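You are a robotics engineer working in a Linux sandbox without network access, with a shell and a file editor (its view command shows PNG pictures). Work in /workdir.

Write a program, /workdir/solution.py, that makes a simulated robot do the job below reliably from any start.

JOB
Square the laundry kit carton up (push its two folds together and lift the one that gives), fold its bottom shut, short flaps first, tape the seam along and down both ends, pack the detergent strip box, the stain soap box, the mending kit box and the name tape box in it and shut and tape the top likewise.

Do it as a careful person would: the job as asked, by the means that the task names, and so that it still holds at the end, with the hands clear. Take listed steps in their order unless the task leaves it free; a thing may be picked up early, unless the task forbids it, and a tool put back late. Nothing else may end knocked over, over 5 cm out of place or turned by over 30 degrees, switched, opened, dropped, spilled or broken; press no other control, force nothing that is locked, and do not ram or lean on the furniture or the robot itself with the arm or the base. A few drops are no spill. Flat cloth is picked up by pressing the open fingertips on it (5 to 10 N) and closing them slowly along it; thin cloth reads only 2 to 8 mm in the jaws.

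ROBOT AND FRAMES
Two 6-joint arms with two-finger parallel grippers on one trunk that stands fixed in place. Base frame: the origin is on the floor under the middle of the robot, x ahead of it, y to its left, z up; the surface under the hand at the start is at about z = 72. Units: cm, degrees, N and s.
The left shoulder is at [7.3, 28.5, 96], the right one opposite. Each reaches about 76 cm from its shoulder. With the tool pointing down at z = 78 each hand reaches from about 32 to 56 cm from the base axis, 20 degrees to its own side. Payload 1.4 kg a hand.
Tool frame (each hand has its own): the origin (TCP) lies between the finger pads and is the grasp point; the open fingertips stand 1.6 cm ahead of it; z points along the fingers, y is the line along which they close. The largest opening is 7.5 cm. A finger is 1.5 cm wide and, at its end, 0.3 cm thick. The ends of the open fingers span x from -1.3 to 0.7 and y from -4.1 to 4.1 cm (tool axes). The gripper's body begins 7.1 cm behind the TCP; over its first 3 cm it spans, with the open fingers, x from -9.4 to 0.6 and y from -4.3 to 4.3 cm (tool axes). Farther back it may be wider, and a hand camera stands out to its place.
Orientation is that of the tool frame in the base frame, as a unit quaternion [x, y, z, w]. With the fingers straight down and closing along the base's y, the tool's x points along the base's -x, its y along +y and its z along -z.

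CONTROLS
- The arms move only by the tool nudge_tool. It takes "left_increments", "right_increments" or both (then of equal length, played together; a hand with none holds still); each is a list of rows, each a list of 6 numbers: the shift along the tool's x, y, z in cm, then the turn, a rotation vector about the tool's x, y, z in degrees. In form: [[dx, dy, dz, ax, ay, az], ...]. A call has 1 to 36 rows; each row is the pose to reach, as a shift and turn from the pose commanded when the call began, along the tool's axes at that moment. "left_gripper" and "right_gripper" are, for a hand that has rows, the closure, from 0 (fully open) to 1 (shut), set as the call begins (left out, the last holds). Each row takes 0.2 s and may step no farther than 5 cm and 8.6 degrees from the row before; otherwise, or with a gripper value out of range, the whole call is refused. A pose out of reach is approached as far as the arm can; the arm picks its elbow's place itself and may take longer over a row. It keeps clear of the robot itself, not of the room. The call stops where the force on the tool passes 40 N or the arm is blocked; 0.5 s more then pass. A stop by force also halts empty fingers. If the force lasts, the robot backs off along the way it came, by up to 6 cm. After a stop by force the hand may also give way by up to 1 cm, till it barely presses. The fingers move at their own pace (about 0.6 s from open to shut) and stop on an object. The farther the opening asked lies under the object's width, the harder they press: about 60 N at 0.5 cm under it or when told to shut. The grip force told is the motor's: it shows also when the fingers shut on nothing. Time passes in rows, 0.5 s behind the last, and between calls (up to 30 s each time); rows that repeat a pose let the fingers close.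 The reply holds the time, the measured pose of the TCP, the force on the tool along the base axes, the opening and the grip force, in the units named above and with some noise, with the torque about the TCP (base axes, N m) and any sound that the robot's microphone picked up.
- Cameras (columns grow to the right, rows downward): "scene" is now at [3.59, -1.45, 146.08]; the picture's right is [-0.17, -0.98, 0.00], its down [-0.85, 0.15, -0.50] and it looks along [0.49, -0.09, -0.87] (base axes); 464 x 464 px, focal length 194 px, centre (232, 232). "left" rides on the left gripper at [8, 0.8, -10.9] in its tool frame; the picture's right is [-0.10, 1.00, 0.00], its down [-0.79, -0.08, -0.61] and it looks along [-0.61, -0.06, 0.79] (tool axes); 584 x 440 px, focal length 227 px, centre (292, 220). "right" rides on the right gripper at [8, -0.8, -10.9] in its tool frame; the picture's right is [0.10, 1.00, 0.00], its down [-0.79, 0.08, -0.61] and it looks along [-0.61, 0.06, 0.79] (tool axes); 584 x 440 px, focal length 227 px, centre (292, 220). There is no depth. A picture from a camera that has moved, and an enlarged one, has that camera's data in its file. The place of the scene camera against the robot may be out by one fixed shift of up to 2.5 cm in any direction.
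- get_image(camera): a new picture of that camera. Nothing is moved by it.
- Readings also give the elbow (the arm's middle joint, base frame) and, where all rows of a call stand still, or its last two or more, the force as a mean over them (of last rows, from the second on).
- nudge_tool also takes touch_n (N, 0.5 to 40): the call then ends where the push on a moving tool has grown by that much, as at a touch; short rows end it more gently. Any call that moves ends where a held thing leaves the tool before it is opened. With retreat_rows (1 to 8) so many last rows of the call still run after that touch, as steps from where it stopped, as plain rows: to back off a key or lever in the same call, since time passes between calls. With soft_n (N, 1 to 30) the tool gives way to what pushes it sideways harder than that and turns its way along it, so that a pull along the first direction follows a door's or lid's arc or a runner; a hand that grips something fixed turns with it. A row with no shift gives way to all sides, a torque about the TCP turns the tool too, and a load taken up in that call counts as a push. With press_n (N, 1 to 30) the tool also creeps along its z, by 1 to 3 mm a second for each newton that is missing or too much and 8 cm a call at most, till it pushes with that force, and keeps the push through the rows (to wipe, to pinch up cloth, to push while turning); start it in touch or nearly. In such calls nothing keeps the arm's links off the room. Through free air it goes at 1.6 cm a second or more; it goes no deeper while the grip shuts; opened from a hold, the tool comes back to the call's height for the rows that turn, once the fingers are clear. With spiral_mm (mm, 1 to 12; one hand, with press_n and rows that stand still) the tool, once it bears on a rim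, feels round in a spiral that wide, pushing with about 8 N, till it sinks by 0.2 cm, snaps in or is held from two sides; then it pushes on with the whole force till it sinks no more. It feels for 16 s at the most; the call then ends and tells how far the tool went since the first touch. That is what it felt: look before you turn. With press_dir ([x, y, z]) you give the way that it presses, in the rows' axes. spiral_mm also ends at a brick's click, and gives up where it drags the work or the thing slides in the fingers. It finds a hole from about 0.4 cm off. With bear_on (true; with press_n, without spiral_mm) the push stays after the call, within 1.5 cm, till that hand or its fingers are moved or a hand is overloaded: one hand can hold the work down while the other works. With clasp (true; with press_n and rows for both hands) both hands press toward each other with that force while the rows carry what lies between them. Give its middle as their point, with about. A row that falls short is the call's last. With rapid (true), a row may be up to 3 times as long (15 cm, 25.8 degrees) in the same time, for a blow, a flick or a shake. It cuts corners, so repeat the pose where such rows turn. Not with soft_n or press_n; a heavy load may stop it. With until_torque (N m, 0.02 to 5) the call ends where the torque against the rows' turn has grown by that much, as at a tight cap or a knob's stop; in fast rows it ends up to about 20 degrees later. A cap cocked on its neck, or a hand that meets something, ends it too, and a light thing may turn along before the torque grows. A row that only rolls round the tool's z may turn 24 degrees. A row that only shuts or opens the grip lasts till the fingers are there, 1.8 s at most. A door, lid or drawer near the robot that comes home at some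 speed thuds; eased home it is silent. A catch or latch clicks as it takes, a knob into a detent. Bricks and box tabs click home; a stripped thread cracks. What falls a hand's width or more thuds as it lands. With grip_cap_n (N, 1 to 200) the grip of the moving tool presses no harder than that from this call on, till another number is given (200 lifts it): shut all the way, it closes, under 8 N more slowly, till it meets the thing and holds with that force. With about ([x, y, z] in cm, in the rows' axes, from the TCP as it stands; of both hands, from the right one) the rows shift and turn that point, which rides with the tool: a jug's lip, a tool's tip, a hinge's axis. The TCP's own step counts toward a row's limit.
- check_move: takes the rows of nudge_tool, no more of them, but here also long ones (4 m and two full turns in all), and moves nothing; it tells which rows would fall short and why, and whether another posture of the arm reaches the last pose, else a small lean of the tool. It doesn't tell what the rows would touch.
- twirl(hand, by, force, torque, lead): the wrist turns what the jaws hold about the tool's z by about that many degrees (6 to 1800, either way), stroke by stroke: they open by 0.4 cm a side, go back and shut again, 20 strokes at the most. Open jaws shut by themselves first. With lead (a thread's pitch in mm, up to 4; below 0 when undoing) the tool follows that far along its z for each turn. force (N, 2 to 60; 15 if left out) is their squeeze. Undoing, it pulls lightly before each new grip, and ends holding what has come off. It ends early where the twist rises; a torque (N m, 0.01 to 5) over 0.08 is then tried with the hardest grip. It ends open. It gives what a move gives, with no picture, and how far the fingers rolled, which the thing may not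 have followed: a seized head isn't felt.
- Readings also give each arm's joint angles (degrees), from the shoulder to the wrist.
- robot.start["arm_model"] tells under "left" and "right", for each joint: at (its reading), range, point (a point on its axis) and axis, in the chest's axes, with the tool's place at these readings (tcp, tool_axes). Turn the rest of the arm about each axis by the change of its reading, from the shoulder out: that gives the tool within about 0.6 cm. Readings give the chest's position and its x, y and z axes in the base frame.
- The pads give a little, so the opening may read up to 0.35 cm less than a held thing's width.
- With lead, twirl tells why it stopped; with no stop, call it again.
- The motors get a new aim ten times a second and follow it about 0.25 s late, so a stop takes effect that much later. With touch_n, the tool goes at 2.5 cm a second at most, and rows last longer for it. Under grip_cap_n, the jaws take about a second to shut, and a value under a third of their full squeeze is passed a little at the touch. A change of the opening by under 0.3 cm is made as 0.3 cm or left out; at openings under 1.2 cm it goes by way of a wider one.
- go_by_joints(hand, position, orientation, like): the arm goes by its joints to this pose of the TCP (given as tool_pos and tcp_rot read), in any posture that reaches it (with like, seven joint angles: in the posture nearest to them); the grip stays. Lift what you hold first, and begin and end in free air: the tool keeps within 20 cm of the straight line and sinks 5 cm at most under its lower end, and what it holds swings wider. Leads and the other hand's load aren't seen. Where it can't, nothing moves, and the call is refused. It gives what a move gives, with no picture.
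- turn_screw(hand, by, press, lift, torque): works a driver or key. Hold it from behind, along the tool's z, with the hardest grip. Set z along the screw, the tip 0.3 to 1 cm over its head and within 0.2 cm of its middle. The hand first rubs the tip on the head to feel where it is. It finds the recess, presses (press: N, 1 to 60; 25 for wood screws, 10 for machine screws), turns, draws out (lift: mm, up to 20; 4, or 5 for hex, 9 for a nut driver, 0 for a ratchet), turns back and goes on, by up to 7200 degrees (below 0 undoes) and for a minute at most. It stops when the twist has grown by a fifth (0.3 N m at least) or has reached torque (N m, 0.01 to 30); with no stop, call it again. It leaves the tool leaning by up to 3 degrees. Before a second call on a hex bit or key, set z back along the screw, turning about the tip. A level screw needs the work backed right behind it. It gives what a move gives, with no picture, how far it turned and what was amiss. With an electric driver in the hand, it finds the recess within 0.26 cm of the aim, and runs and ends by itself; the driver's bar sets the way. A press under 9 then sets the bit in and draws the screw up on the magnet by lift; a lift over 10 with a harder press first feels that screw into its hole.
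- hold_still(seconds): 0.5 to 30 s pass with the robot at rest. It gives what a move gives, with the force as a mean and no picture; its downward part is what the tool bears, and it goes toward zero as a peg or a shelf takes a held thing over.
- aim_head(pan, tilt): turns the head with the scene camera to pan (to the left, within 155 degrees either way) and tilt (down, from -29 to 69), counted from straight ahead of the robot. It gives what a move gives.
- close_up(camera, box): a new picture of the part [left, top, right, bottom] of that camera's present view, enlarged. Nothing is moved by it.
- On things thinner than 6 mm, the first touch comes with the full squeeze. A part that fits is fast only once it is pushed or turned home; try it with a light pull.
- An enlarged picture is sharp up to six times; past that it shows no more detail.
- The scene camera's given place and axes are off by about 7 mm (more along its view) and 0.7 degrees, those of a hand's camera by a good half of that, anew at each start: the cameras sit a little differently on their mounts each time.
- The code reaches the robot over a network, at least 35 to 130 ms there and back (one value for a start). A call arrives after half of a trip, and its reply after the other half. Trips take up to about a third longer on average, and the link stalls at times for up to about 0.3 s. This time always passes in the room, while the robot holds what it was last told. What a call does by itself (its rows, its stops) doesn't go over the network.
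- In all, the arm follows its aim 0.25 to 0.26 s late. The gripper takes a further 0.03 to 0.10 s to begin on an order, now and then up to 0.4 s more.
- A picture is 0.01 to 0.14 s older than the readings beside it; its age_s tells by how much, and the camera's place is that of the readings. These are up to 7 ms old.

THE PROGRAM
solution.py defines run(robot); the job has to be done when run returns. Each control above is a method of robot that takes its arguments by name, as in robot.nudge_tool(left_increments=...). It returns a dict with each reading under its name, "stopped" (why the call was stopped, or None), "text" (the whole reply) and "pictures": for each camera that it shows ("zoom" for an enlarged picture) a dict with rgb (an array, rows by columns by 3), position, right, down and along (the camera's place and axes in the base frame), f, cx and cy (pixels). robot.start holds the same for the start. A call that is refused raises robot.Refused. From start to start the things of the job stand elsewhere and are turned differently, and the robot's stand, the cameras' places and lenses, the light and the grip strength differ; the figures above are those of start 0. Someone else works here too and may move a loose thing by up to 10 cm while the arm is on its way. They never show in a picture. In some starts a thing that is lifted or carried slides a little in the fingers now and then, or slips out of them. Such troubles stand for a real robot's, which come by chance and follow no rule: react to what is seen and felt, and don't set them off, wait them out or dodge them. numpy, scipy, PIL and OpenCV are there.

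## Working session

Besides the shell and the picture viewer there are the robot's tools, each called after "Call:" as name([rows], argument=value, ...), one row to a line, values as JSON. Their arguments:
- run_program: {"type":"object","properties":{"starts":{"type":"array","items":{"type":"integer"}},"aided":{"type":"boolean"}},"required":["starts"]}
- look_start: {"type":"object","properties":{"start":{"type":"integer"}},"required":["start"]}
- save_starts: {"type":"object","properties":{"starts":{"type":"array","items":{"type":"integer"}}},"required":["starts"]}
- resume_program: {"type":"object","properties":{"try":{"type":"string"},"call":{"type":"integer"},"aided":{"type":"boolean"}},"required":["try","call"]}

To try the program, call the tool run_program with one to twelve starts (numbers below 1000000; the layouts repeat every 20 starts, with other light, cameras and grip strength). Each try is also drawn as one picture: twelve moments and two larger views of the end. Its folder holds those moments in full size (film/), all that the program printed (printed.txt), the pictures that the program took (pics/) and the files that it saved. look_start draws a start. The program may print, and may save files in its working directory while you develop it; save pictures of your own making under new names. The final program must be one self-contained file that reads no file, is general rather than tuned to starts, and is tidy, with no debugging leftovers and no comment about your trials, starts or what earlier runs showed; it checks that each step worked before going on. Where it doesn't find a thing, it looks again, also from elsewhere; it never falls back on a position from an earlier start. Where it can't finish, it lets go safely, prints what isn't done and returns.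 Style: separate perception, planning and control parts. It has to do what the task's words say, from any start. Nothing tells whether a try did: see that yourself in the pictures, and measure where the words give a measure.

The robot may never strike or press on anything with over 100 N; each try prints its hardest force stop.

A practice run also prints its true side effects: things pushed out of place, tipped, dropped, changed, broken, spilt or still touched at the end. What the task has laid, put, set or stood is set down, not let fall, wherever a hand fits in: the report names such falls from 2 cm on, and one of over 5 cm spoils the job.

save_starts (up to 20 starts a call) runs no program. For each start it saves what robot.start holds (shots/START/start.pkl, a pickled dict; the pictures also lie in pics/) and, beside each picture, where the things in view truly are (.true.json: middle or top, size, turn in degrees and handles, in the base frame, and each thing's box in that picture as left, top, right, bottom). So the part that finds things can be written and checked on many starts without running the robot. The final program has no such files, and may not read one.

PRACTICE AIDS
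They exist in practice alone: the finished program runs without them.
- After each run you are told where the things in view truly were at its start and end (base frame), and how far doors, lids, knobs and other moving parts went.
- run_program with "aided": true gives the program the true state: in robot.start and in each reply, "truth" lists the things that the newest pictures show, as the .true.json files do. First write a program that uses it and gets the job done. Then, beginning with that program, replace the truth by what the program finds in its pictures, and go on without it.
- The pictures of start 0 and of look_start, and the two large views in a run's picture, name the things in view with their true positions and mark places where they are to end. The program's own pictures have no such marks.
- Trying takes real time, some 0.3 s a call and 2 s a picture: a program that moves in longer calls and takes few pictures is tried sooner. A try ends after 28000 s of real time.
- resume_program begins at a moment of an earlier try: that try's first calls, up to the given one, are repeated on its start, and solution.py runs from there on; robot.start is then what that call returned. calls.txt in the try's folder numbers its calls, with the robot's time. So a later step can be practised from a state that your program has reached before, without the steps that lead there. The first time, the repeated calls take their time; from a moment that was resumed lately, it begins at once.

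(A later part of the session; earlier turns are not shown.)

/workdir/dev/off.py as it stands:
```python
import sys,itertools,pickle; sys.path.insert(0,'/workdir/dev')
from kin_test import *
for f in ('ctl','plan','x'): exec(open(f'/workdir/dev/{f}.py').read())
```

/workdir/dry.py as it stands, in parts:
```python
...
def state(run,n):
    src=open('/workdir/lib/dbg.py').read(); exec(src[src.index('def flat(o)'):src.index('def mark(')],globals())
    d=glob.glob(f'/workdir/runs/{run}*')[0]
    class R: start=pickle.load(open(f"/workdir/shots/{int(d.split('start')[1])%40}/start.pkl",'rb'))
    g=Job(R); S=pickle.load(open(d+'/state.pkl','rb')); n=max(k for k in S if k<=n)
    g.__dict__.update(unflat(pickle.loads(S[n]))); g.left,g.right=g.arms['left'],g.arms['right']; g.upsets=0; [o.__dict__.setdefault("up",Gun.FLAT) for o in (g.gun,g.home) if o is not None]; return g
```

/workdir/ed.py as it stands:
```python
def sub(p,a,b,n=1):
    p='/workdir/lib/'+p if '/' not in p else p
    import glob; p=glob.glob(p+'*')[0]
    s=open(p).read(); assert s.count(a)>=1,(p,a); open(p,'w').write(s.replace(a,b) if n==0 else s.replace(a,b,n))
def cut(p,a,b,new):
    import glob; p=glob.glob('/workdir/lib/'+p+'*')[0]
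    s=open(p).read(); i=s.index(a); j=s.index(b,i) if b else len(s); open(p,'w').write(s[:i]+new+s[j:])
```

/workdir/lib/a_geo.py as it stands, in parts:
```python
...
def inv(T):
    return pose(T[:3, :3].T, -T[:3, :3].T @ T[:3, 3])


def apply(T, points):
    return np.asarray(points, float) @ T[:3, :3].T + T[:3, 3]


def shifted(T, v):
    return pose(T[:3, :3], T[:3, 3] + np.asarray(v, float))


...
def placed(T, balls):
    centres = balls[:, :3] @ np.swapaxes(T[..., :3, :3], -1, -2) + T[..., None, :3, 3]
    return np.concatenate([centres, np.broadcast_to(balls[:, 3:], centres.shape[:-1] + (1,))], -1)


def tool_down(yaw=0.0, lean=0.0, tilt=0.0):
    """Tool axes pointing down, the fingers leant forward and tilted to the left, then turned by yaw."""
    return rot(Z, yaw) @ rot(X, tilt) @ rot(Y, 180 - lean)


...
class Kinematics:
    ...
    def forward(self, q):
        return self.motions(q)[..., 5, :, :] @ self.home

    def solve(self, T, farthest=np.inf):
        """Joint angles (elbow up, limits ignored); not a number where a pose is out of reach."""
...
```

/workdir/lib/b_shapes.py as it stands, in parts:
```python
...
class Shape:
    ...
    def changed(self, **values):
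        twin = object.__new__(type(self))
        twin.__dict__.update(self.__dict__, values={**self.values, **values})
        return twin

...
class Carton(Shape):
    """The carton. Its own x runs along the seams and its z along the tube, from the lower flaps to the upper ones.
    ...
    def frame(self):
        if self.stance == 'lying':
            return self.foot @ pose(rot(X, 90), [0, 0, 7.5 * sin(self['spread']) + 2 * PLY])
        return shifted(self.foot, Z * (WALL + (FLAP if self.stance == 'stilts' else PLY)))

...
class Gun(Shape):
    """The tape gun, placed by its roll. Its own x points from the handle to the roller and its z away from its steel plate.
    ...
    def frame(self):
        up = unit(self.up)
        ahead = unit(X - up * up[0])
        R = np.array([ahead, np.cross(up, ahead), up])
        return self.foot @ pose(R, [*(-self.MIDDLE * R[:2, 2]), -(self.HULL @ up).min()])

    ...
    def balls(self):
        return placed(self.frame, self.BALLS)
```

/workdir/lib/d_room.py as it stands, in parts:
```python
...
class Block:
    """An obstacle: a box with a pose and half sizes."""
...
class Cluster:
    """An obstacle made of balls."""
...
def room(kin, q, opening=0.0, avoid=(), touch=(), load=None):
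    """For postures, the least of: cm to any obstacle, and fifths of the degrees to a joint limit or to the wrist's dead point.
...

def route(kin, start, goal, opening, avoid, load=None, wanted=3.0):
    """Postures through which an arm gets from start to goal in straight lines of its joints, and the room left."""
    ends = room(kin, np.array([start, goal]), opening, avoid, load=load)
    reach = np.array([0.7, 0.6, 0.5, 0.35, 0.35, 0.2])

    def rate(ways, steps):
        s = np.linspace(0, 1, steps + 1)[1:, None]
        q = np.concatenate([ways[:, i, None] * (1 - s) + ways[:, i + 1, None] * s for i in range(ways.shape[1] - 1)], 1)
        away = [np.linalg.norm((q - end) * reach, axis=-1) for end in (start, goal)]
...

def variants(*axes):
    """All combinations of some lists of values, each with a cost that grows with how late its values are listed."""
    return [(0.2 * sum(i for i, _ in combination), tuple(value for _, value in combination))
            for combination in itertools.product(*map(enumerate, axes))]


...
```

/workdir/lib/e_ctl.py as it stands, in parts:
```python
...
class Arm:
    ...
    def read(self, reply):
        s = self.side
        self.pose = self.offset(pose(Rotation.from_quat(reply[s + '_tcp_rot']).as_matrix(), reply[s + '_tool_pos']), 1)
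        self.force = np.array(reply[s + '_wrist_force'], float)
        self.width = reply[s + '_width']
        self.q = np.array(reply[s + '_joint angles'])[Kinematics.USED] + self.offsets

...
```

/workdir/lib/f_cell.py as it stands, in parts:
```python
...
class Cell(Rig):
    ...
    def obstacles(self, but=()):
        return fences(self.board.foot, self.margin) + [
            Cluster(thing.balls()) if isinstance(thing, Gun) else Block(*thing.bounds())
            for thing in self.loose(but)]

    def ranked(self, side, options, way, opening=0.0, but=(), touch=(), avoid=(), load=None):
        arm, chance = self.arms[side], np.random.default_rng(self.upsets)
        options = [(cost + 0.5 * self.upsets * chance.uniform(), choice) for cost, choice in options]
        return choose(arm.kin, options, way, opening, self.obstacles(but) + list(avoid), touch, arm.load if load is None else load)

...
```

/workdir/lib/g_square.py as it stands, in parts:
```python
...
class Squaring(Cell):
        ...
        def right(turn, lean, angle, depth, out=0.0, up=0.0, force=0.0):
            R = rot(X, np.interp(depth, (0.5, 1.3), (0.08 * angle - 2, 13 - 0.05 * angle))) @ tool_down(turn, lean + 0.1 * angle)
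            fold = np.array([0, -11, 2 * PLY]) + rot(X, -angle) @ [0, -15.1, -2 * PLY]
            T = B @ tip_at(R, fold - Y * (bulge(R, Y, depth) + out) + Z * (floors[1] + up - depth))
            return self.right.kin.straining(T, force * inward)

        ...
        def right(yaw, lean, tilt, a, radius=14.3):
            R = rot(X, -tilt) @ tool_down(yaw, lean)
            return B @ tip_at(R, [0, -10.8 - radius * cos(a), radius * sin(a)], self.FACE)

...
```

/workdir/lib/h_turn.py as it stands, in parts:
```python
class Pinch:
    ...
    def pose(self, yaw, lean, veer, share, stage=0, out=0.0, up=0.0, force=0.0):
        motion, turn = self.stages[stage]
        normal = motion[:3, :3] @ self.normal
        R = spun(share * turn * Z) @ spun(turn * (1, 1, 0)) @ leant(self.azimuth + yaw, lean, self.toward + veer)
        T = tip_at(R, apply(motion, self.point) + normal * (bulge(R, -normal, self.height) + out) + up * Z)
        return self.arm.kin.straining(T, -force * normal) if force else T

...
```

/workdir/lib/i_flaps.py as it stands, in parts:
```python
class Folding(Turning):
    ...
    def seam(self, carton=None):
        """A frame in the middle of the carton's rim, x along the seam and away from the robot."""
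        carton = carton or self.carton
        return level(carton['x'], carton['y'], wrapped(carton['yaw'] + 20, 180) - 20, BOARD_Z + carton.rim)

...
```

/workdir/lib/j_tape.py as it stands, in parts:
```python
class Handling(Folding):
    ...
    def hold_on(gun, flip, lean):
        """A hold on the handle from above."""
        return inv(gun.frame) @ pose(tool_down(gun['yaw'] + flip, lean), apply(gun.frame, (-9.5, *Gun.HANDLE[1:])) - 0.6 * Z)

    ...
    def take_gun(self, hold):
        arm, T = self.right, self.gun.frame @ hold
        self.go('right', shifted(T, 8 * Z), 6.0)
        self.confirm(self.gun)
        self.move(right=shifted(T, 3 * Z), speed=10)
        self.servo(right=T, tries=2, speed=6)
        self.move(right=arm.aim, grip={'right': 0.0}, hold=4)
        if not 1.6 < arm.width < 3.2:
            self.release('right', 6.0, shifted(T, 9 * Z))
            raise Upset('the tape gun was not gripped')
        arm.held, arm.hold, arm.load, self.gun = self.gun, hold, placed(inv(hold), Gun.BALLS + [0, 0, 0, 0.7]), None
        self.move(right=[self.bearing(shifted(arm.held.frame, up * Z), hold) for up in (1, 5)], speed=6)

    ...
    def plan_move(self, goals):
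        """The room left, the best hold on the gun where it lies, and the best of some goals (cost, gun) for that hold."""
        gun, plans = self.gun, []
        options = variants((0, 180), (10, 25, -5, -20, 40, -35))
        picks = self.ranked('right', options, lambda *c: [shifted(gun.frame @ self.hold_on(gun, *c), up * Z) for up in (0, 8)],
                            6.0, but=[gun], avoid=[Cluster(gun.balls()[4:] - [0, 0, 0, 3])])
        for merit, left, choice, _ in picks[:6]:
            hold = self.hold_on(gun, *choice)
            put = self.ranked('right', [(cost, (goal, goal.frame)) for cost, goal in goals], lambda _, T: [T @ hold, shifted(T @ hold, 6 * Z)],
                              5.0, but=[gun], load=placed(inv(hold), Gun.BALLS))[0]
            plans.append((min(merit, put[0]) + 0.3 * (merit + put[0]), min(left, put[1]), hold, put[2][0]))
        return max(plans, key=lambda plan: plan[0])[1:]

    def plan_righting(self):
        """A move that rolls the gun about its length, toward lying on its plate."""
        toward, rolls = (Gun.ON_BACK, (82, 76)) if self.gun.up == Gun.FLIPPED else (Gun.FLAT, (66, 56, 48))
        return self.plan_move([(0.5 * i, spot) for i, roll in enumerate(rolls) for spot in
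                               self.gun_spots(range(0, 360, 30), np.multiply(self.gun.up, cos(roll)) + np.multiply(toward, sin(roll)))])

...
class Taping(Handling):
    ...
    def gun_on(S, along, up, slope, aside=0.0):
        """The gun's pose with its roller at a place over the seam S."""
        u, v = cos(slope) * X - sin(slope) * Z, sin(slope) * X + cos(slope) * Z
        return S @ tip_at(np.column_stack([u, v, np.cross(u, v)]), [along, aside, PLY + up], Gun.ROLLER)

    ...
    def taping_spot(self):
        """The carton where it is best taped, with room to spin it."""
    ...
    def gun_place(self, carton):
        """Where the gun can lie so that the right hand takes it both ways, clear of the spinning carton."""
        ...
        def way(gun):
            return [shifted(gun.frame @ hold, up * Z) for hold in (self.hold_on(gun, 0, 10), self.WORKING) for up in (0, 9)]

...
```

```bash
cd /workdir; cat > t.py <<'E'
from ed import *
sub('j_','''        """A hold on the handle from above."""
        return inv(gun.frame) @ pose(tool_down(gun['yaw'] + flip, lean), apply(gun.frame, (-9.5, *Gun.HANDLE[1:])) - 0.6 * Z)''',
'''        """A hold on the handle from above; it lies farther back where the plate would be in the fingers' way."""
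        point = (-9.5 if gun.up == Gun.FLAT else -11.8, *Gun.HANDLE[1:])
        return inv(gun.frame) @ pose(tool_down(gun['yaw'] + flip, lean), apply(gun.frame, point) - 0.6 * Z)''')
sub('j_','''avoid=[Cluster(gun.balls()[4:] - [0, 0, 0, 3])])''','''avoid=[Cluster(gun.balls()[4:] - [0, 0, 0, 3 if gun.up == Gun.FLAT else 1])])''')
sub('j_','''        if not 1.6 < arm.width < 3.2:
''','''        print('  width', arm.width, arm.force.round())
        if not 1.6 < arm.width < 3.2:
''')
E
python3 t.py; cat > t2.py <<'E'
exec(open('/workdir/dry.py').read())
for run,n,G in (('120_start33',271,Gun(37,-57,79,Gun.ON_BACK)),('120_start25',263,Gun(57,-34,98,Gun.ON_BACK))):
    g=state(run,n); g.gun=G
    options = variants((0, 180), (10, 25, -5, -20, 40, -35))
    picks = g.ranked('right', options, lambda *c: [shifted(G.frame @ g.hold_on(G, *c), up * Z) for up in (0, 8)],6.0, but=[G], avoid=[Cluster(G.balls()[4:] - [0, 0, 0, 1])])
    print([(round(p[1],1),p[2]) for p in picks])
    picks = g.ranked('right', options, lambda *c: [shifted(G.frame @ g.hold_on(G, *c), up * Z) for up in (0, 8)],6.0, but=[G])
    print([(round(p[1],1),p[2]) for p in picks])
    l,h,p=g.plan_righting(); print(l,(G.frame@h).round(2),p.values,p.up)
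E
python3 t2.py
```

```text
[(np.float64(-2.1), (0, -20)), (np.float64(-2.4), (180, 25)), (np.float64(-3.0), (0, -35)), (np.float64(-3.8), (180, 40)), (np.float64(-4.6), (180, 10)), (np.float64(-4.5), (0, -5)), (np.float64(-99.0), (0, 10)), (np.float64(-99.0), (0, 25)), (np.float64(-99.0), (180, -5)), (np.float64(-99.0), (0, 40)), (np.float64(-99.0), (180, -20)), (np.float64(-99.0), (180, -35))]
[(np.float64(1.0), (180, 40)), (np.float64(-1.3), (0, -20)), (np.float64(-1.7), (180, 25)), (np.float64(-1.2), (0, -35)), (np.float64(-4.6), (180, 10)), (np.float64(-4.5), (0, -5)), (np.float64(-99.0), (0, 10)), (np.float64(-99.0), (0, 25)), (np.float64(-99.0), (180, -5)), (np.float64(-99.0), (0, 40)), (np.float64(-99.0), (180, -20)), (np.float64(-99.0), (180, -35))]
-2.369118186388196 [[  0.17   0.98  -0.08  34.73]
 [  0.89  -0.19  -0.41 -68.69]
 [ -0.42  -0.    -0.91  75.97]
 [  0.     0.     0.     1.  ]] {'x': np.float64(39.391876186698376), 'y': np.float64(-50.6353798761871), 'yaw': np.float64(237.23161448696763)} [ 0.21 -0.52  0.83]
[(np.float64(-2.1), (0, -20)), (np.float64(-3.0), (0, -35)), (np.float64(-3.8), (180, 40)), (np.float64(-99.0), (0, 10)), (np.float64(-99.0), (180, 10)), (np.float64(-99.0), (0, 25)), (np.float64(-99.0), (180, 25)), (np.float64(-99.0), (0, -5)), (np.float64(-99.0), (180, -5)), (np.float64(-99.0), (0, 40)), (np.float64(-99.0), (180, -20)), (np.float64(-99.0), (180, -35))]
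[(np.float64(0.1), (0, -20)), (np.float64(0.1), (180, 40)), (np.float64(-0.1), (0, -35)), (np.float64(-99.0), (0, 10)), (np.float64(-99.0), (180, 10)), (np.float64(-99.0), (0, 25)), (np.float64(-99.0), (180, 25)), (np.float64(-99.0), (0, -5)), (np.float64(-99.0), (180, -5)), (np.float64(-99.0), (0, 40)), (np.float64(-99.0), (180, -20)), (np.float64(-99.0), (180, -35))]
-2.0904917949079524 [[  0.13  -0.99   0.05  58.66]
 [ -0.93  -0.14  -0.34 -45.8 ]
 [  0.34  -0.    -0.94  75.97]
 [  0.     0.     0.     1.  ]] {'x': np.float64(39.757554901533254), 'y': np.float64(-51.4580205929969), 'yaw': np.float64(212.98985436209804)} [ 0.25 -0.62  0.74]
```

```bash
cd /workdir; grep -H "slipped" runs/*/log.txt runs/*/printed.txt 2>/dev/null | cut -c1-140 | sort -u | awk -F: '!s[$1]++' | tail -40; ls runs | sed 's/.*_start//' | sort -n | uniq -c | tr '\n' ' '
```

```text
runs/090_start37/printed.txt:FAILED what the left hand held has slipped out
runs/105_start27/log.txt:the tape gun has slipped out of the fingers; trying again
runs/113_start31/log.txt:the tape gun has slipped out of the fingers; trying again
runs/119_start37/log.txt:the tape gun has slipped out of the fingers; trying again
runs/120_start25/log.txt:the tape gun has slipped out of the fingers; trying again
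runs/120_start27/log.txt:the mending kit box has slipped out of the fingers; trying again
runs/120_start33/log.txt:the tape gun has slipped out of the fingers; trying again
runs/121_start33/log.txt:the tape gun has slipped out of the fingers
      1 1       1 2       3 4       1 6       1 8       5 12      11 14       1 17      36 18       2 19      21 21       8 22       8 23      10 24       4 25       6 26       4 27       2 28       2 29       2 31       2 32       9 33       8 34       3 35       1 36      19 37       5 38       1 39 
```

```bash
cd /workdir; for r in 105_start27 113_start31 119_start37 120_start25 120_start27 120_start33; do echo == $r; grep -B7 -A4 "slipped" runs/$r/log.txt | cut -c1-130 | head -14; done; cat lib/m_job.py
```

```text
== 105_start27
  confirm tape gun 0.53 0.61 [0.5 3.3] 2
  taped True 0.75
the tape does not lie as it should; trying again
  confirm tape gun 0.53 0.61 [0.5 3.3] 2
  taped True 0.83
the tape does not lie as it should; trying again
  confirm tape gun 0.54 0.62 [0.5 3.3] 2
the tape gun has slipped out of the fingers; trying again
  confirm tape gun 0.42 0.51 [0.5 3.3] 2
  taped True 1.0
#454 1006s tape_e 36,-11,86/-37 | 37,-11/-37 90,90,90,90,90 rip snap
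  pair -99.0 ((0, 38, 0, 0.6), (60, 38, 0, 0.6))
== 113_start31
  confirm tape gun 0.6 0.6 [0. 0.] 2
  edge -1.8 [12.19 -1.26] ['rip']
  edge -1.2 [12.18 -0.63] ['rip']
  edge -0.7 [12.03 -0.16] ['rip']
  edge -0.1 [11.55  0.36] ['rip']
  edge 0.4 [10.98  0.8 ] ['rip']
  lid [3.5  0.64] ['rip', 'rip', 'rip, rip, rip']
the tape gun has slipped out of the fingers; trying again
  confirm tape gun 0.49 0.48 [0.5 0.2] 2
the tape gun has slipped out of the fingers; trying again
  confirm tape gun 0.68 0.85 [ 0.  12.5] 2
  confirm tape gun 0.51 0.48 [0.5 3.3] 2
  edge -1.8 [12.81 -1.23] ['rip']
  edge -1.2 [12.82 -0.71] ['rip']
== 119_start37
  inside 2.0 0.2 7.2 3.3
#508 979s pack 35,-3,78/-17 | 34,-3/-18 90,-31,-18,-31,-20 
#571 1118s <lambd 35,-3,78/-15 Bt=53 Ft=53 Lt=88 Rt=105 | 34,-3/-16 90,90,51,90,51 
  tape 35 -6 -50 3.3 [ 37. -30.  49.]
  pair -99.0 ((-30, 38, -30, 0.6), (0, 38, 0, 0.6))
  pinch 9.0 9.4 15.9
  pinch 9.0 9.9 15.8
the tape gun has slipped out of the fingers; trying again
  edge -1.8 [12.25 -1.05] ['rip']
  edge -1.2 [12.28 -0.62] ['rip']
  edge -0.7 [12.08  0.03] ['rip']
  edge -0.1 [11.58  0.51] ['rip']
== 120_start25
  edge -1.2 [11.62 -0.81] ['rip']
  edge -0.7 [11.61 -0.14] ['rip']
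  edge -0.1 [11.52  0.42] ['rip']
  edge 0.4 [11.23  0.9 ] ['rip']
  edge 1.0 [10.88  1.4 ] ['rip']
  edge 1.5 [9.83 1.79] ['rip']
  lid [2.61 1.48] ['rip', 'rip, rip, rip, rip']
the tape gun has slipped out of the fingers; trying again
  fit tape g 0.47 2 
  fit tape g 0.36 3 
the tape gun cannot be taken where it lies; trying again
the tape gun cannot be taken where it lies; trying again
== 120_start27
  lid [3.34 0.17] ['rip', 'rip, rip, rip, rip']
  taped 9 9
#232 528s tape_e 35,-9,86/-39 Bb=91 Fb=91 | 36,-9/-39 90,90,90,90,90 rip snap
  pinch 5.0 5.1 23.4
  pinch 5.0 4.9 15.9
  hold [-7.  6. 19.]
[-7.  6. 20.]
the tape gun has slipped out of the fingers; trying again
  hold [-8.  7. 18.]
[-7.  5. 20.]
  edge -1.8 [12.79 -1.18] ['rip']
  edge -1.2 [12.73 -0.79] ['rip']
--
#469 995s pack 34,-4,78/-25 Rb=94 | 35,-4/-25 90,-30,-18,-30,-24 
== 120_start33
  confirm tape gun 0.7 0.71 [0.4 0.3] 3
  edge -1.8 [12.21 -1.22] ['rip']
  edge -1.2 [12.2  -0.77] ['rip']
  edge -0.7 [11.89 -0.16] ['rip']
  edge -0.1 [11.36  0.32] ['rip']
  edge 0.4 [10.17  0.69] ['rip']
  lid [3.14 0.43] ['rip', 'rip, rip, rip, rip']
the tape gun has slipped out of the fingers; trying again
  fit tape g 0.45 2 
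  fit tape g 0.42 3 
the tape gun cannot be taken where it lies; trying again
  fit tape g 0.53 2 


# ======================================================================================
# The job
# ======================================================================================

class Job(Packing):
    """The steps in their order, each begun afresh after an upset."""

    def __init__(self, robot):
        super().__init__(robot)
        self.home = None
        self.steps = [('find the things', self.begin),
                      ('square the carton up', self.square_up),
                      ('stand it on its top flaps', self.stand),
                      ('fold the bottom shut', lambda: self.fold_shut(False)),
                      ('tape the bottom', self.tape),
                      ('turn the carton over', lambda: self.turn_over(self.work_place())),
                      ('pack the four boxes', self.fill),
                      ('fold the top shut', lambda: self.fold_shut(True)),
                      ('tape the top', self.tape),
                      ('put the tape gun back', self.finish)]

    def persist(self, step, *arguments):
        for self.upsets in range(5):
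            try:
                if self.upsets:
                    self.let_go()
                    self.find_again()
                return step(*arguments)
            except Upset as upset:
                print(f'{upset}; trying again')
        raise Failed('it went wrong too often')

    def let_go(self):
        """Lift the hands, and put what they hold back where they took it."""
        self.move(*(shifted(arm.pose, 5 * Z * (arm.busy or arm.held is not None)) for arm in self.arms.values()), speed=8)
        for side, arm in self.arms.items():
            arm.busy, arm.astray = False, True
        for side, arm in self.arms.items():
            thing = arm.held
            if thing is not None and arm.load is not None:
                try:
                    self.lay_gun(thing) if isinstance(thing, Gun) else self.set_down(side, thing)
                except Upset as upset:
                    print(upset)
            if arm.held is not None:
                below = (arm.pose @ inv(arm.hold))[:, 3]
                if isinstance(thing, Gun):
                    self.gun = Gun(*below[:2], thing['yaw'], Gun.ON_BACK)
                else:
                    self.packets[thing.name] = thing.changed(x=below[0], y=below[1])
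                self.release(side, OPEN, arm.aim)

    def find_again(self):
        if self.carton.stance == 'lying' and not self.carton['short+']:
            self.find_tube(self.carton, 10, 20)
        else:
            self.find_carton(self.carton, 8, 20)

    def begin(self):
        self.survey()
        self.home = self.gun.changed()

    def stand(self):
        if self.carton['spread'] < 80:
            self.square_up()
        self.stand_up(self.work_place())

    def tape(self):
        spot = self.taping_spot()
        rack = self.gun_place(spot)
        if self.carton.stance == 'upright':
            rack = self.gun.changed()
        yaw = self.carton['yaw'] + wrapped(spot['yaw'] - self.carton['yaw'], 180)
        print('  tape', round(spot['x']), round(spot['y']), spot['yaw'], np.round(self.taping_room(spot)[0], 1), np.round(list(rack.values.values())))
        for turn in (0, -180):
            self.persist(self.tape_end, spot, yaw + turn, rack)

    def fill(self):
        side, spot = self.packing_spot()
        print('  fill', side, round(spot['x']), round(spot['y']), spot['yaw'])
        self.persist(self.shift_to, spot['x'], spot['y'], self.carton['yaw'] + wrapped(spot['yaw'] - self.carton['yaw'], 180))
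        if self.carton['short+'] > -15:
            self.persist(self.open_wide)
        for name in Packet.KINDS:
            if name in self.packets:
                self.persist(self.pack, name, side, spot)

    def finish(self):
        self.move_gun(self.home)
        self.find_carton(self.carton)
        points = np.vstack([thing.corners() for thing in self.loose()])
        for side in self.arms:
            self.make_way(side, np.column_stack([points, np.zeros(len(points))]), 11)

    def work(self):
        try:
            while self.steps:
                self.persist(self.steps[0][1])
                del self.steps[0]
        except Failed as failure:
            print(f'Stopped: {failure}. Not done: ' + '; '.join(name for name, _ in self.steps) + '.')
            self.let_go()
```

```bash
cd /workdir; cat > t2.py <<'E'
exec(open('/workdir/dry.py').read())
g=state('120_start25',250)
spot=g.taping_spot(); rack=g.gun_place(spot); g.carton=spot.changed(**dict.fromkeys(Carton.UPPER,90)); g.carton.stance=spot.stance
print(spot.values,spot.stance,rack.values)
S=g.seam(); W=g.WORKING; kin=g.right.kin; load=placed(inv(W),Gun.BALLS+[0,0,0,.7]); g.gun=None
avoid=g.obstacles()+[Block(g.board.foot,[60,60,.01])]
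def show(a,b):
    P,left=route(kin,kin.solve(a),kin.solve(b),2.3,avoid,load); print(P.round(),left)
    for u,v in zip(P,P[1:]):
        for q in np.linspace(u,v,7 if len(P)==2 else 3):
            T=kin.forward(q); G=T@inv(W); print(' tcp',T[:3,3].round(),'roll',apply(G,[0,0,2.9]).round(),'up',G[2,:3].round(2))
show(g.gun_on(S,*g.STRIP[9][:3])@W, shifted(rack.frame,6*Z)@W)
show(shifted(rack.frame,5*Z)@W, g.gun_on(S,*g.STRIP[0][:3])@W)
E
python3 t2.py
```

```text
{'x': np.float64(37.5147125991132), 'y': np.float64(-14.516552774506168), 'yaw': -42, 'spread': 90, 'short+': 90, 'long+': np.float64(52.89413557873716), 'short-': 90, 'long-': np.float64(53.44332328596002), 'foot short+': 0.0, 'foot long+': 0.0, 'foot short-': 0.0, 'foot long-': 0.0} stilts {'x': np.float64(45.59291025045614), 'y': np.float64(-48.14914949369475), 'yaw': np.float64(34.989854362098036)}
[[ 68. -18.  86.  46. 123. -24.]
 [  8.   2.  80.  34. 102.  14.]
 [-25.  21.  83.  32.  83.  51.]
 [-54.  41.  97.  41.  65.  92.]] 3.0
 tcp [ 27.  -5. 124.] roll [ 33. -10. 117.] up [-0.82  0.57  0.  ]
 tcp [ 41. -11. 121.] roll [ 42. -16. 111.] up [-0.97  0.24 -0.02]
 tcp [ 52. -26. 117.] roll [ 51. -27. 107.] up [-0.99 -0.13  0.01]
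 tcp [ 52. -26. 117.] roll [ 51. -27. 107.] up [-0.99 -0.13  0.01]
 tcp [ 55. -36. 110.] roll [ 53. -33. 100.] up [-0.88 -0.42  0.24]
 tcp [ 54. -47. 102.] roll [ 54. -40.  95.] up [-0.63 -0.6   0.49]
 tcp [ 54. -47. 102.] roll [ 54. -40.  95.] up [-0.63 -0.6   0.49]
 tcp [ 48. -53.  90.] roll [ 50. -43.  87.] up [-0.26 -0.44  0.86]
 tcp [ 39. -56.  81.] roll [ 46. -48.  82.] up [0. 0. 1.]
[[-54.  42.  98.  40.  65.  92.]
 [-38.  30.  81.  43.  58.  48.]
 [-24.  19.  68.  44.  51.   5.]
 [ -8.  11.  69.  46.  45. -39.]] 3.0
 tcp [ 39. -56.  80.] roll [ 46. -48.  81.] up [0. 0. 1.]
 tcp [ 45. -54.  88.] roll [ 47. -44.  87.] up [-0.04 -0.38  0.93]
 tcp [ 49. -50.  97.] roll [ 48. -40.  93.] up [-0.27 -0.64  0.72]
 tcp [ 49. -50.  97.] roll [ 48. -40.  93.] up [-0.27 -0.64  0.72]
 tcp [ 52. -45. 104.] roll [ 48. -38.  97.] up [-0.58 -0.68  0.45]
 tcp [ 53. -39. 112.] roll [ 51. -37. 102.] up [-0.86 -0.48  0.16]
 tcp [ 53. -39. 112.] roll [ 51. -37. 102.] up [-0.86 -0.48  0.16]
 tcp [ 53. -33. 114.] roll [ 52. -34. 104.] up [-0.98 -0.18  0.06]
 tcp [ 52. -27. 117.] roll [ 55. -30. 107.] up [-0.98  0.17 -0.  ]
```

```bash
cd /workdir; cat > t.py <<'E'
from ed import *
cut('d_','def route(','def variants(','''def route(kin, start, goal, opening, avoid, load=None, over=None, wanted=3.0):
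    """Postures through which an arm gets from start to goal in straight lines of its joints, and the room left.

    A load is kept near the point `over`, where it could be fetched if it slipped."""
    ends = room(kin, np.array([start, goal]), opening, avoid, load=load)
    reach = np.array([0.7, 0.6, 0.5, 0.35, 0.35, 0.2])

    def rate(ways, steps):
        s = np.linspace(0, 1, steps + 1)[1:, None]
        q = np.concatenate([ways[:, i, None] * (1 - s) + ways[:, i + 1, None] * s for i in range(ways.shape[1] - 1)], 1)
        away = [np.linalg.norm((q - end) * reach, axis=-1) for end in (start, goal)]
        needed = np.minimum(wanted, np.minimum(*(e - 0.3 + 0.25 * np.maximum(d - 3, 0) for e, d in zip(ends, away))))
        lack = (needed - room(kin, q, opening, avoid, load=load)).max(1)
        legs = np.linalg.norm(np.diff(ways, axis=1) * reach, axis=-1)
        if over is not None:
            astray = np.linalg.norm((placed(kin.forward(q), load)[..., :3].mean(-2) - over) * (1, 0.7, 0.4), axis=-1)
            legs = legs * (1 + (astray.reshape(*legs.shape, steps) ** 2).mean(-1) / 60)
        return lack, legs.sum(1)

    best = straight = np.linspace(start, goal, 4)
    (lack,), (length,) = rate(best[None], 10)
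    if lack <= 0 and over is None:
        return best[::3], wanted
    chance = np.random.default_rng(0)
    for spread in (0.5, 1.0, 1.0, 1.6, 0, 0) if over is None else (0.5, 1.0, 1.0, 0.6, 0.6, 0.3, 0.3, 0):
        ways = np.tile(best, (60, 1, 1))
        if spread and (lack > 0 or over is not None):
            shake = (chance.normal(size=(60, 1, 6)) + chance.normal(size=(60, 2, 6)) * 0.6) * [14, 16, 16, 20, 14, 22]
            ways[:, 1:3] = np.clip(best[1:3] + shake * spread, kin.range[:, 0] + 16, kin.range[:, 1] - 16)
        else:
            ways += (straight - best) * chance.uniform(size=ways.shape) ** 3
        lacks, lengths = rate(ways, 10)
        costs = np.maximum(lacks, 0) * (60 if over is None else 300) + lengths
        i = np.argmin(costs)
        if costs[i] < max(lack, 0) * (60 if over is None else 300) + length:
            best, lack, length = ways[i], lacks[i], lengths[i]
    return best, wanted - max(lack, 0)


''')
E
cp -r lib lib_bak16; python3 t.py; sed -i 's/2.3,avoid,load)/2.3,avoid,load,apply(g.board.foot,[0,-26,0]))/' t2.py; time python3 t2.py
```

```text
{'x': np.float64(37.5147125991132), 'y': np.float64(-14.516552774506168), 'yaw': -42, 'spread': 90, 'short+': 90, 'long+': np.float64(52.89413557873716), 'short-': 90, 'long-': np.float64(53.44332328596002), 'foot short+': 0.0, 'foot long+': 0.0, 'foot short-': 0.0, 'foot long-': 0.0} stilts {'x': np.float64(45.59291025045614), 'y': np.float64(-48.14914949369475), 'yaw': np.float64(34.989854362098036)}
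[[ 68. -18.  86.  46. 123. -24.]
 [ -1.   5.  96.  48. 127. -14.]
 [ -5.   4.  86.  47. 122.  16.]
 [-54.  41.  97.  41.  65.  92.]] 3.0
 tcp [ 27.  -5. 124.] roll [ 33. -10. 117.] up [-0.82  0.57  0.  ]
 tcp [ 41. -19. 114.] roll [ 41. -28. 108.] up [-0.76  0.6   0.25]
 tcp [ 42. -42. 104.] roll [ 35. -48. 100.] up [-0.63  0.62  0.47]
 tcp [ 42. -42. 104.] roll [ 35. -48. 100.] up [-0.63  0.62  0.47]
 tcp [ 44. -41. 106.] roll [ 37. -45.  99.] up [-0.83  0.44  0.34]
 tcp [ 46. -41. 109.] roll [ 40. -43. 100.] up [-0.95  0.19  0.24]
 tcp [ 46. -41. 109.] roll [ 40. -43. 100.] up [-0.95  0.19  0.24]
 tcp [ 45. -49.  92.] roll [ 43. -41.  86.] up [-0.63 -0.27  0.73]
 tcp [ 39. -56.  81.] roll [ 46. -48.  82.] up [0. 0. 1.]
[[-54.  42.  98.  40.  65.  92.]
 [-39.  30.  86.  37.  76.  33.]
 [-25.  20.  76.  53.  68.  -9.]
 [ -8.  11.  69.  46.  45. -39.]] 3.0
 tcp [ 39. -56.  80.] roll [ 46. -48.  81.] up [0. 0. 1.]
 tcp [ 43. -55.  85.] roll [ 44. -45.  83.] up [-0.23 -0.36  0.9 ]
 tcp [ 47. -55.  91.] roll [ 44. -47.  84.] up [-0.6  -0.43  0.67]
 tcp [ 47. -55.  91.] roll [ 44. -47.  84.] up [-0.6  -0.43  0.67]
 tcp [ 48. -49.  97.] roll [ 43. -45.  89.] up [-0.73 -0.37  0.58]
 tcp [ 48. -44. 102.] roll [ 43. -44.  93.] up [-0.84 -0.24  0.49]
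 tcp [ 48. -44. 102.] roll [ 43. -44.  93.] up [-0.84 -0.24  0.49]
 tcp [ 52. -35. 109.] roll [ 50. -38.  99.] up [-0.97 -0.1   0.23]
 tcp [ 52. -27. 117.] roll [ 55. -30. 107.] up [-0.98  0.17 -0.  ]
real	0m2.891s
user	0m3.018s
sys	0m0.050s
```

```bash
cd /workdir; sed -n 1,119p lib/a_geo.py; sed -n 1,110p lib/k_pack.py | grep -n "def " 
```

```text
import itertools
import math
import re

import cv2
import numpy as np
from scipy.spatial.transform import Rotation

# ======================================================================================
# Geometry (cm, degrees; a pose is a 4 x 4 matrix)
# ======================================================================================

X, Y, Z = np.eye(3)


def unit(v):
    v = np.asarray(v, float)
    return v / np.linalg.norm(v, axis=-1, keepdims=True)


def sin(degrees):
    return math.sin(math.radians(degrees))


def cos(degrees):
    return math.cos(math.radians(degrees))


def wrapped(degrees, period=360.0):
    return (degrees + period / 2) % period - period / 2


def spun(vector):
    """Rotation matrix of a rotation vector."""
    return cv2.Rodrigues(np.radians(np.asarray(vector, float)))[0]


def rot(axis, degrees):
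    return spun(np.asarray(axis, float) * degrees)


def rotvec(R):
    return Rotation.from_matrix(R).as_rotvec(degrees=True)


def squared(R):
    """The rotation nearest to a matrix."""
    u, _, vt = np.linalg.svd(R)
    return u @ vt


def pose(R=None, p=(0, 0, 0)):
    T = np.eye(4)
    if R is not None:
        T[:3, :3] = R
    T[:3, 3] = p
    return T


def level(x, y, yaw, z):
    return pose(rot(Z, yaw), (x, y, z))


def heading(v):
    return math.degrees(math.atan2(v[1], v[0]))


def inv(T):
    return pose(T[:3, :3].T, -T[:3, :3].T @ T[:3, 3])


def apply(T, points):
    return np.asarray(points, float) @ T[:3, :3].T + T[:3, 3]


def shifted(T, v):
    return pose(T[:3, :3], T[:3, 3] + np.asarray(v, float))


def turned(T, axis, degrees, about):
    R, about = rot(axis, degrees), np.asarray(about, float)
    return pose(R, about - R @ about) @ T


def between(A, B, s):
    return pose(A[:3, :3] @ spun(rotvec(A[:3, :3].T @ B[:3, :3]) * s), A[:3, 3] * (1 - s) + B[:3, 3] * s)


def gap(A, B):
    """Distance and angle between two poses."""
    turn = (np.sum(A[:3, :3] * B[:3, :3]) - 1) / 2
    return float(np.linalg.norm(A[:3, 3] - B[:3, 3])), math.degrees(math.acos(min(1.0, max(-1.0, turn))))


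# ======================================================================================
# The robot's shape and kinematics
# ======================================================================================

TIP = np.array([-0.3, 0, 1.6])
OPEN = 7.5
FINGER = np.array([[-0.3, 0.2, 1.1, 0.5], [-0.5, 0.5, -1.2, 1.0], [-2.6, 0.7, -2.8, 1.0], [-0.6, 0.9, -4.2, 1.3],
                   [-5.0, 1.0, -5.3, 1.3], [-8.3, 1.2, -7.2, 1.4], [-0.6, 1.2, -6.8, 1.4]])
PALM = np.array([[-1.8, 2.2, -8.8, 2.3], [-1.8, -2.2, -8.8, 2.3], [-7.0, 2.2, -8.8, 2.3], [-7.0, -2.2, -8.8, 2.3],
                 [-4.4, 0, -12.5, 3.2], [-4.4, 0, -17.0, 3.6], [1.5, 0, -12.6, 1.0], [5.0, 0, -12.4, 1.0],
                 [8.7, 0, -12.0, 1.7]])
SHUT = np.vstack([np.linspace([x0, y0 * side, 1.6], [x1, y1 * side, -7.1], 18)
                  for side in (1, -1) for x0, x1, y0, y1 in ((0.7, 0.6, 0.3, 2.0), (-1.0, -9.4, 0.3, 2.8))])
FINGER_ENDS = 8
HAND_BALLS = 2 * len(FINGER) + len(PALM)


def hand_balls(opening):
    """Balls (x, y, z, radius) that fill the hand, the fingers' ends first."""
    finger = FINGER + [0, opening / 2, 0, 0]
    return np.vstack([np.stack([finger, finger * [1, -1, 1, 1]], 1).reshape(-1, 4), PALM])


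def limbs(balls):
    """An arm's balls in convex groups; the first three are what its own camera sees of it."""
10:    def hand_on(packet, off, lean, tilt=0.0):
15:    def hand_over(cls, packet, hold, up):
20:    def gape(packet):
23:    def picks(self, side, packet, leans, tilts, stiff=0.1):
25:        def way(flip, *hold):
32:    def stowing(self, carton, packet, off, lean, tilt, along):
43:    def stows(self, side, carton, packet):
51:    def plan_packing(self, side, packet):
61:    def packing_spot(self):
72:    def find_packet(self, name):
92:    def lies_inside(self, side, name):
97:        def over(lean, along, up):
106:    def topple(self, packet):
110:        def way(toward, yaw, lean):
```

```bash
cd /workdir; cat lib/k_pack.py
```

```text
class Packing(Taping):
    """Putting the packets into the carton: two rows and two layers, toward its far end."""
    FLOOR, SQUEEZE = 0.76, 14.0
    SLOTS = {'detergent strip box': (3.9, 0.0), 'stain soap box': (-4.0, 0.0),  # aside of the seam, and over the floor
             'mending kit box': (3.0, 2.8), 'name tape box': (-3.0, 3.0)}

    @staticmethod
    def hand_on(packet, off, lean, tilt=0.0):
        """The hand's pose in a packet's frame, its fingertips `off` ahead of the middle."""
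        return tip_at(tool_down(0, lean, tilt), [off, 0, max(0.65, 2 * packet.half[2] - 1.9) + 0.7 * packet.half[1] * sin(abs(tilt))])

    @classmethod
    def hand_over(cls, packet, hold, up):
        """The hand's pose on its way down to a packet, which is as slanted as the hand is tilted."""
        return packet.foot @ shifted(cls.hand_on(packet, *hold), rot(X, hold[2]) @ Z * up)

    @staticmethod
    def gape(packet):
        return min(OPEN, 2 * packet.half[1] + 2.2)

    def picks(self, side, packet, leans, tilts, stiff=0.1):
        """The ranked ways (flip, off, lean, tilt) for a hand to take a packet; `stiff` is the cost of a degree of tilt."""
        def way(flip, *hold):
            return [self.hand_over(packet.changed(yaw=packet['yaw'] + flip), hold, up) for up in (0, 3, 6)]

        options = [(abs(off) * 0.2 + abs(tilt) * stiff, (flip, off, lean, tilt))
                   for flip, off, lean, tilt in itertools.product((0, 180), (0, 1.3, -1.3, -2.6), leans, tilts)]
        return self.ranked(side, options, way, self.gape(packet), but=[packet])

    def stowing(self, carton, packet, off, lean, tilt, along):
        """The hand's poses from over the carton down to the packet's place in it."""
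        aside, layer = self.SLOTS[packet.name]
        S, floor = shifted(self.seam(carton), -carton.rim * Z), self.FLOOR + layer
        way = []
        for share, height, pitch in ((0.3, 19.3, 10), (0.3, 14.5, 3), (0.5, 10.5, 0), (1, floor + 3.8, 0), (1, floor, 0)):
            R = rot(X, math.copysign(tilt, aside)) @ rot(Y, -pitch)
            lift = packet.half[1] * sin(tilt) + packet.half[0] * sin(pitch)
            way.append(S @ pose(R, [along, aside * share, height + lift]) @ self.hand_on(packet, off, lean))
        return way

    def stows(self, side, carton, packet):
        """The ranked ways (off, lean, tilt, along) for a hand to put a packet in."""
        T, half = carton.parts()
        options = [(0.25 * abs(along - 2.3) + 0.03 * tilt, (off, lean, tilt, along)) for off, lean, tilt, along in
                   itertools.product((0, 1.3, -1.3, -2.6), (0, 6, 12, 18, 24), (8, 13, 18), np.arange(1.4, 4.0, 0.8))]
        return self.ranked(side, options, lambda *c: self.stowing(carton, packet, *c), 2 * packet.half[1] + 0.3, but=[self.carton, packet],
                           touch=[Block(T[i], half[i]) for i in range(8)])

    def plan_packing(self, side, packet):
        """The merit, the room left, and a pick and a stow that go together."""
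        best = {}
        for stow in self.stows(side, self.carton, packet)[::-1]:
            best[stow[2][:2]] = stow
        pairs = [(min(pick[1] + 1, stow[1]) + 0.3 * (pick[0] + stow[0]) - 0.08 * abs(pick[2][2] - lean), min(pick[1], stow[1]), pick[2], stow[2])
                 for pick in self.picks(side, packet, range(-6, 34, 6), (0, 7, -7))
                 for (off, lean), stow in best.items() if off == pick[2][1] and abs(pick[2][2] - lean) <= 12]
        return max(pairs, key=lambda pair: pair[0])

    def packing_spot(self):
        """The hand that packs, and the carton where that hand reaches into it best."""
        middle, plans = self.work_place(), []
        flared = self.carton.changed(**dict(zip(Carton.UPPER, (-28, -15) * 2)))
        side = 'left'
        for x, y, yaw in itertools.product((-1, 1.5), (3, 0, 6), (-28, -34, -22)):
            spot = flared.changed(x=middle[0] + x, y=middle[1] + y, yaw=yaw)
            rooms = [self.stows(side, spot, Packet(0, 0, 0, name))[0][1] for name in list(Packet.KINDS)[:2]]
            plans.append((min(*rooms, 2.0) + min(self.clearance(spot), 3.0) - 0.001 * len(plans), side, spot))
        return max(plans, key=lambda plan: plan[0])[1:]

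    def find_packet(self, name):
        """Find a packet near where it was last known, whichever side of it is up; None if it is not there."""
        last, views = self.packets[name], []
        others = self.loose([last])
        for attempt in range(4):
            side = min(self.arms, key=lambda side: np.linalg.norm(self.arms[side].kin.base - last.foot[:2, 3]) + 8 * (side == 'right'))
            points = apply(last.foot, CORNERS * (last.half + np.array([1, 1, 0]) * (5 + 4 * attempt)))
            taken = [view.posture for view in views if view.camera == side]
            fresh = self.look_from(side, points, unlike=taken, near=22 + 4 * attempt, far=36 + 5 * attempt), self.overview(points, 6 + 5 * attempt)
            views, fits = views[-2:] + [view for view in fresh if view is not None], []
            for up in (2, 1, 0):
                fits.append(fitted(Packet(last['x'], last['y'], last['yaw'], name, up), views, 12 + 7 * attempt, 90, others))
                if fits[0][1] > 0.62:
                    break
            found, rating = max(fits, key=lambda fit: fit[1])
            if rating > 0.55 - 0.05 * attempt:
                self.packets[name] = found
                return found
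        return None

    def lies_inside(self, side, name):
        """Whether a hand's camera, held over the carton, sees a packet's colour through its opening."""
        S = self.seam()
        options = variants((15, 25, 5, 35), (2, 0, 4), (11, 9.5, 13))

        def over(lean, along, up):
            return [S @ tip_at(tool_down(0, lean), [along, 0, up])]

        self.go(side, *over(*self.plan(side, options, over, -1.5, opening=OPEN, but=[self.carton])), OPEN, hold=2)
        view = self.view(side)
        opening = view.project(apply(S, [[x, y, 0] for x in np.arange(-10, 10, 0.3) for y in np.arange(-6.6, 6.7, 0.3)]))
        print('  inside', *[f'{100 * view.look_up(view.colour((c,)) * view.clear, opening).mean():.1f}' for _, c in Packet.KINDS.values()])
        return view.look_up(view.colour(Packet.KINDS[name][1:]) * view.clear, opening).mean() > 0.012

    def topple(self, packet):
        """Push a packet that stands on edge over onto its face."""
        height, others = 2 * packet.half[2], self.obstacles([packet])

        def way(toward, yaw, lean):
            R, ahead = tool_down(yaw, lean), packet.foot[:3, 1] * toward
            start = packet.foot[:3, 3] + (height - 1.0) * Z - ahead * (packet.half[1] + bulge(R, ahead, 1.0))
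            return [tip_at(R, start + ahead * along + up * Z) for along, up in ((-1.5, 5), (-1.5, 0), (0.7 * height, 0), (0.7 * height, 5))]

        def crowded(toward):
            landing = np.array([[*apply(packet.foot, [0, toward * (packet.half[1] + height / 2), 1]), height / 2]])
            return max(0.0, 1 - min(other.distance(landing) for other in others))

        options = [(cost + crowded(choice[0]), choice) for cost, choice in variants((1, -1), (0, 30, -30, 60, -60), (15, 0, 30, 45))]
        side, (_, left, choice, _) = max(((side, self.ranked(side, options, way, but=[packet])[0]) for side in self.arms), key=lambda plan: plan[1][0])
        if left < -1.0:
            raise Failed(f'the {packet.name} is out of reach')
        self.go(side, way(*choice)[0], 0.0)
        self.move(**{side: way(*choice)[1:]}, speed=4)

    def take(self, side, packet, flip, *hold):
        """Grip a packet gently and lift it."""
        arm, packet = self.arms[side], packet.changed(yaw=packet['yaw'] + flip)
        T, self.packets[packet.name] = self.hand_over(packet, hold, 0), packet
        up = self.hand_over(packet, hold, 1)[:3, 3] - T[:3, 3]
        self.go(side, shifted(T, 5.5 * up), self.gape(packet))
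        self.confirm(packet)
        self.servo(**{side: shifted(T, 3.2 * up)}, tries=1, speed=8)
        self.move(**{side: shifted(arm.aim, -3.2 * up)}, speed=2.5, touch_n=7)
        if arm.tip[2] - apply(T, TIP)[2] < 0.9:
            self.move(**{side: arm.aim}, grip={side: 0.0}, grip_cap_n=self.SQUEEZE, hold=7)
        if abs(arm.width - 2 * packet.half[1]) > 0.7:
            self.release(side, OPEN, shifted(T, 7 * up))
            raise Upset(f'the {packet.name} was not gripped')
        centres = np.linspace(-1, 1, 3)[:, None] * (packet.half[0] - packet.half[1], 0, 0) + packet.half * Z
        arm.held, arm.hold = self.packets.pop(packet.name), inv(packet.foot) @ T
        arm.load = placed(inv(arm.hold), np.column_stack([centres, np.full(3, packet.half[1] + 0.5)]))
        self.move(**{side: shifted(arm.aim, 5 * up)}, speed=8)

    def set_down(self, side, packet):
        T = packet.foot @ self.arms[side].hold
        self.go(side, shifted(T, 4 * Z), speed=18)
        self.move(**{side: shifted(T, -1.5 * Z)}, speed=2.5, touch_n=5)
        self.packets[packet.name] = packet
        self.release(side, self.gape(packet), shifted(self.arms[side].aim, 6 * Z))

    def stow(self, side, packet, choice, short_of):
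        """Lower the held packet to its place, or at most `short_of` cm short of it, and let go."""
        arm, way = self.arms[side], self.stowing(self.carton, packet, *choice)
        self.go(side, way[0], speed=18)
        self.confirm(self.carton)
        self.servo(**{side: way[1]}, tries=1, speed=6)
        lag = arm.aim[:3, 3] - arm.pose[:3, 3]
        self.move(**{side: [shifted(T, lag) for T in way[2:-1] + [shifted(way[-1], -0.8 * Z)]]}, speed=2.5, touch_n=6)
        depth = arm.pose[2, 3] - way[-1][2, 3]
        print('  stow', np.array(choice), 'depth', round(depth, 1))
        rising = [T for T in way[::-1] if T[2, 3] > arm.pose[2, 3] + 1] or [way[0]]
        if depth > short_of:
            self.move(**{side: rising}, speed=8)
            raise Upset(f'something in the carton is in the way of the {packet.name}')
        self.packets[packet.name] = packet.changed(x=self.carton['x'], y=self.carton['y'])
        self.release(side, min(OPEN, arm.width + 1.0), rising)

    def relay(self, packet, packer):
        """Move a packet to where the packing hand takes it better."""
        plans = [(side, self.picks(side, packet, range(-12, 48, 6), (0, 8, -8, 16, -16, 22, -22), 0.05)[0]) for side in self.arms]
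        side, (_, left, pick, _) = max(plans, key=lambda plan: plan[1][0] + 1.5 * (plan[0] == packer))
        if left < -1.5:
            raise Failed(f'the {packet.name} is out of reach')
        spots = [packet.changed(x=x, y=y, yaw=yaw) for yaw in range(-90, 91, 30) for x, y, _ in
                 apply(self.board.foot, [[x, y, 0] for x in range(-10, 11, 4) for y in range(-38, 39, 4)])]
        things = self.obstacles([packet])
        spots = [(0.01 * math.dist(spot.foot[:2, 3], packet.foot[:2, 3]), (spot,)) for spot in spots
                 if min(thing.distance(np.column_stack([spot.corners(), np.zeros(8)])) for thing in things) > 3]
        merits = {}
        for hand, T in ((side, self.hand_on(packet, *pick[1:])), (packer, self.hand_on(packet, 0, 12))):
            for merit, _, (spot,), _ in self.ranked(hand, spots, lambda spot: [spot.foot @ T, shifted(spot.foot @ T, 5 * Z)], OPEN, but=[packet]):
                merits[spot] = min(merits.get(spot, 99), merit)
        self.take(side, packet, *pick)
        self.set_down(side, max(merits, key=merits.get))

    def pack(self, name, side, spot):
        """Find a packet, bring it nearer if need be, and put it in the carton."""
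        self.shift_to(spot['x'], spot['y'], self.carton['yaw'] + wrapped(spot['yaw'] - self.carton['yaw'], 180), (3.5, 10))
        for attempt in range(6):
            near = math.dist(self.packets[name].foot[:2, 3], self.carton.foot[:2, 3]) < 18
            inside = near and self.lies_inside(side, name)
            packet = None if inside else self.find_packet(name)
            if packet is None:
                if not (inside or self.lies_inside(side, name)):
                    raise Failed(f'the {name} is not found')
                del self.packets[name]
                return
            if packet.up != 2:
                self.topple(packet)
                continue
            _, left, pick, stow = self.plan_packing(side, packet)
            print('  pack', name[:5], round(left, 1), pick)
            if left < -0.3 and attempt < 2:
                self.relay(packet, side)
            else:
                self.take(side, packet, *pick)
                self.stow(side, packet, stow, min(1.9 + 0.9 * self.upsets, 3.7))
        raise Failed(f'the {name} is not packed')
```

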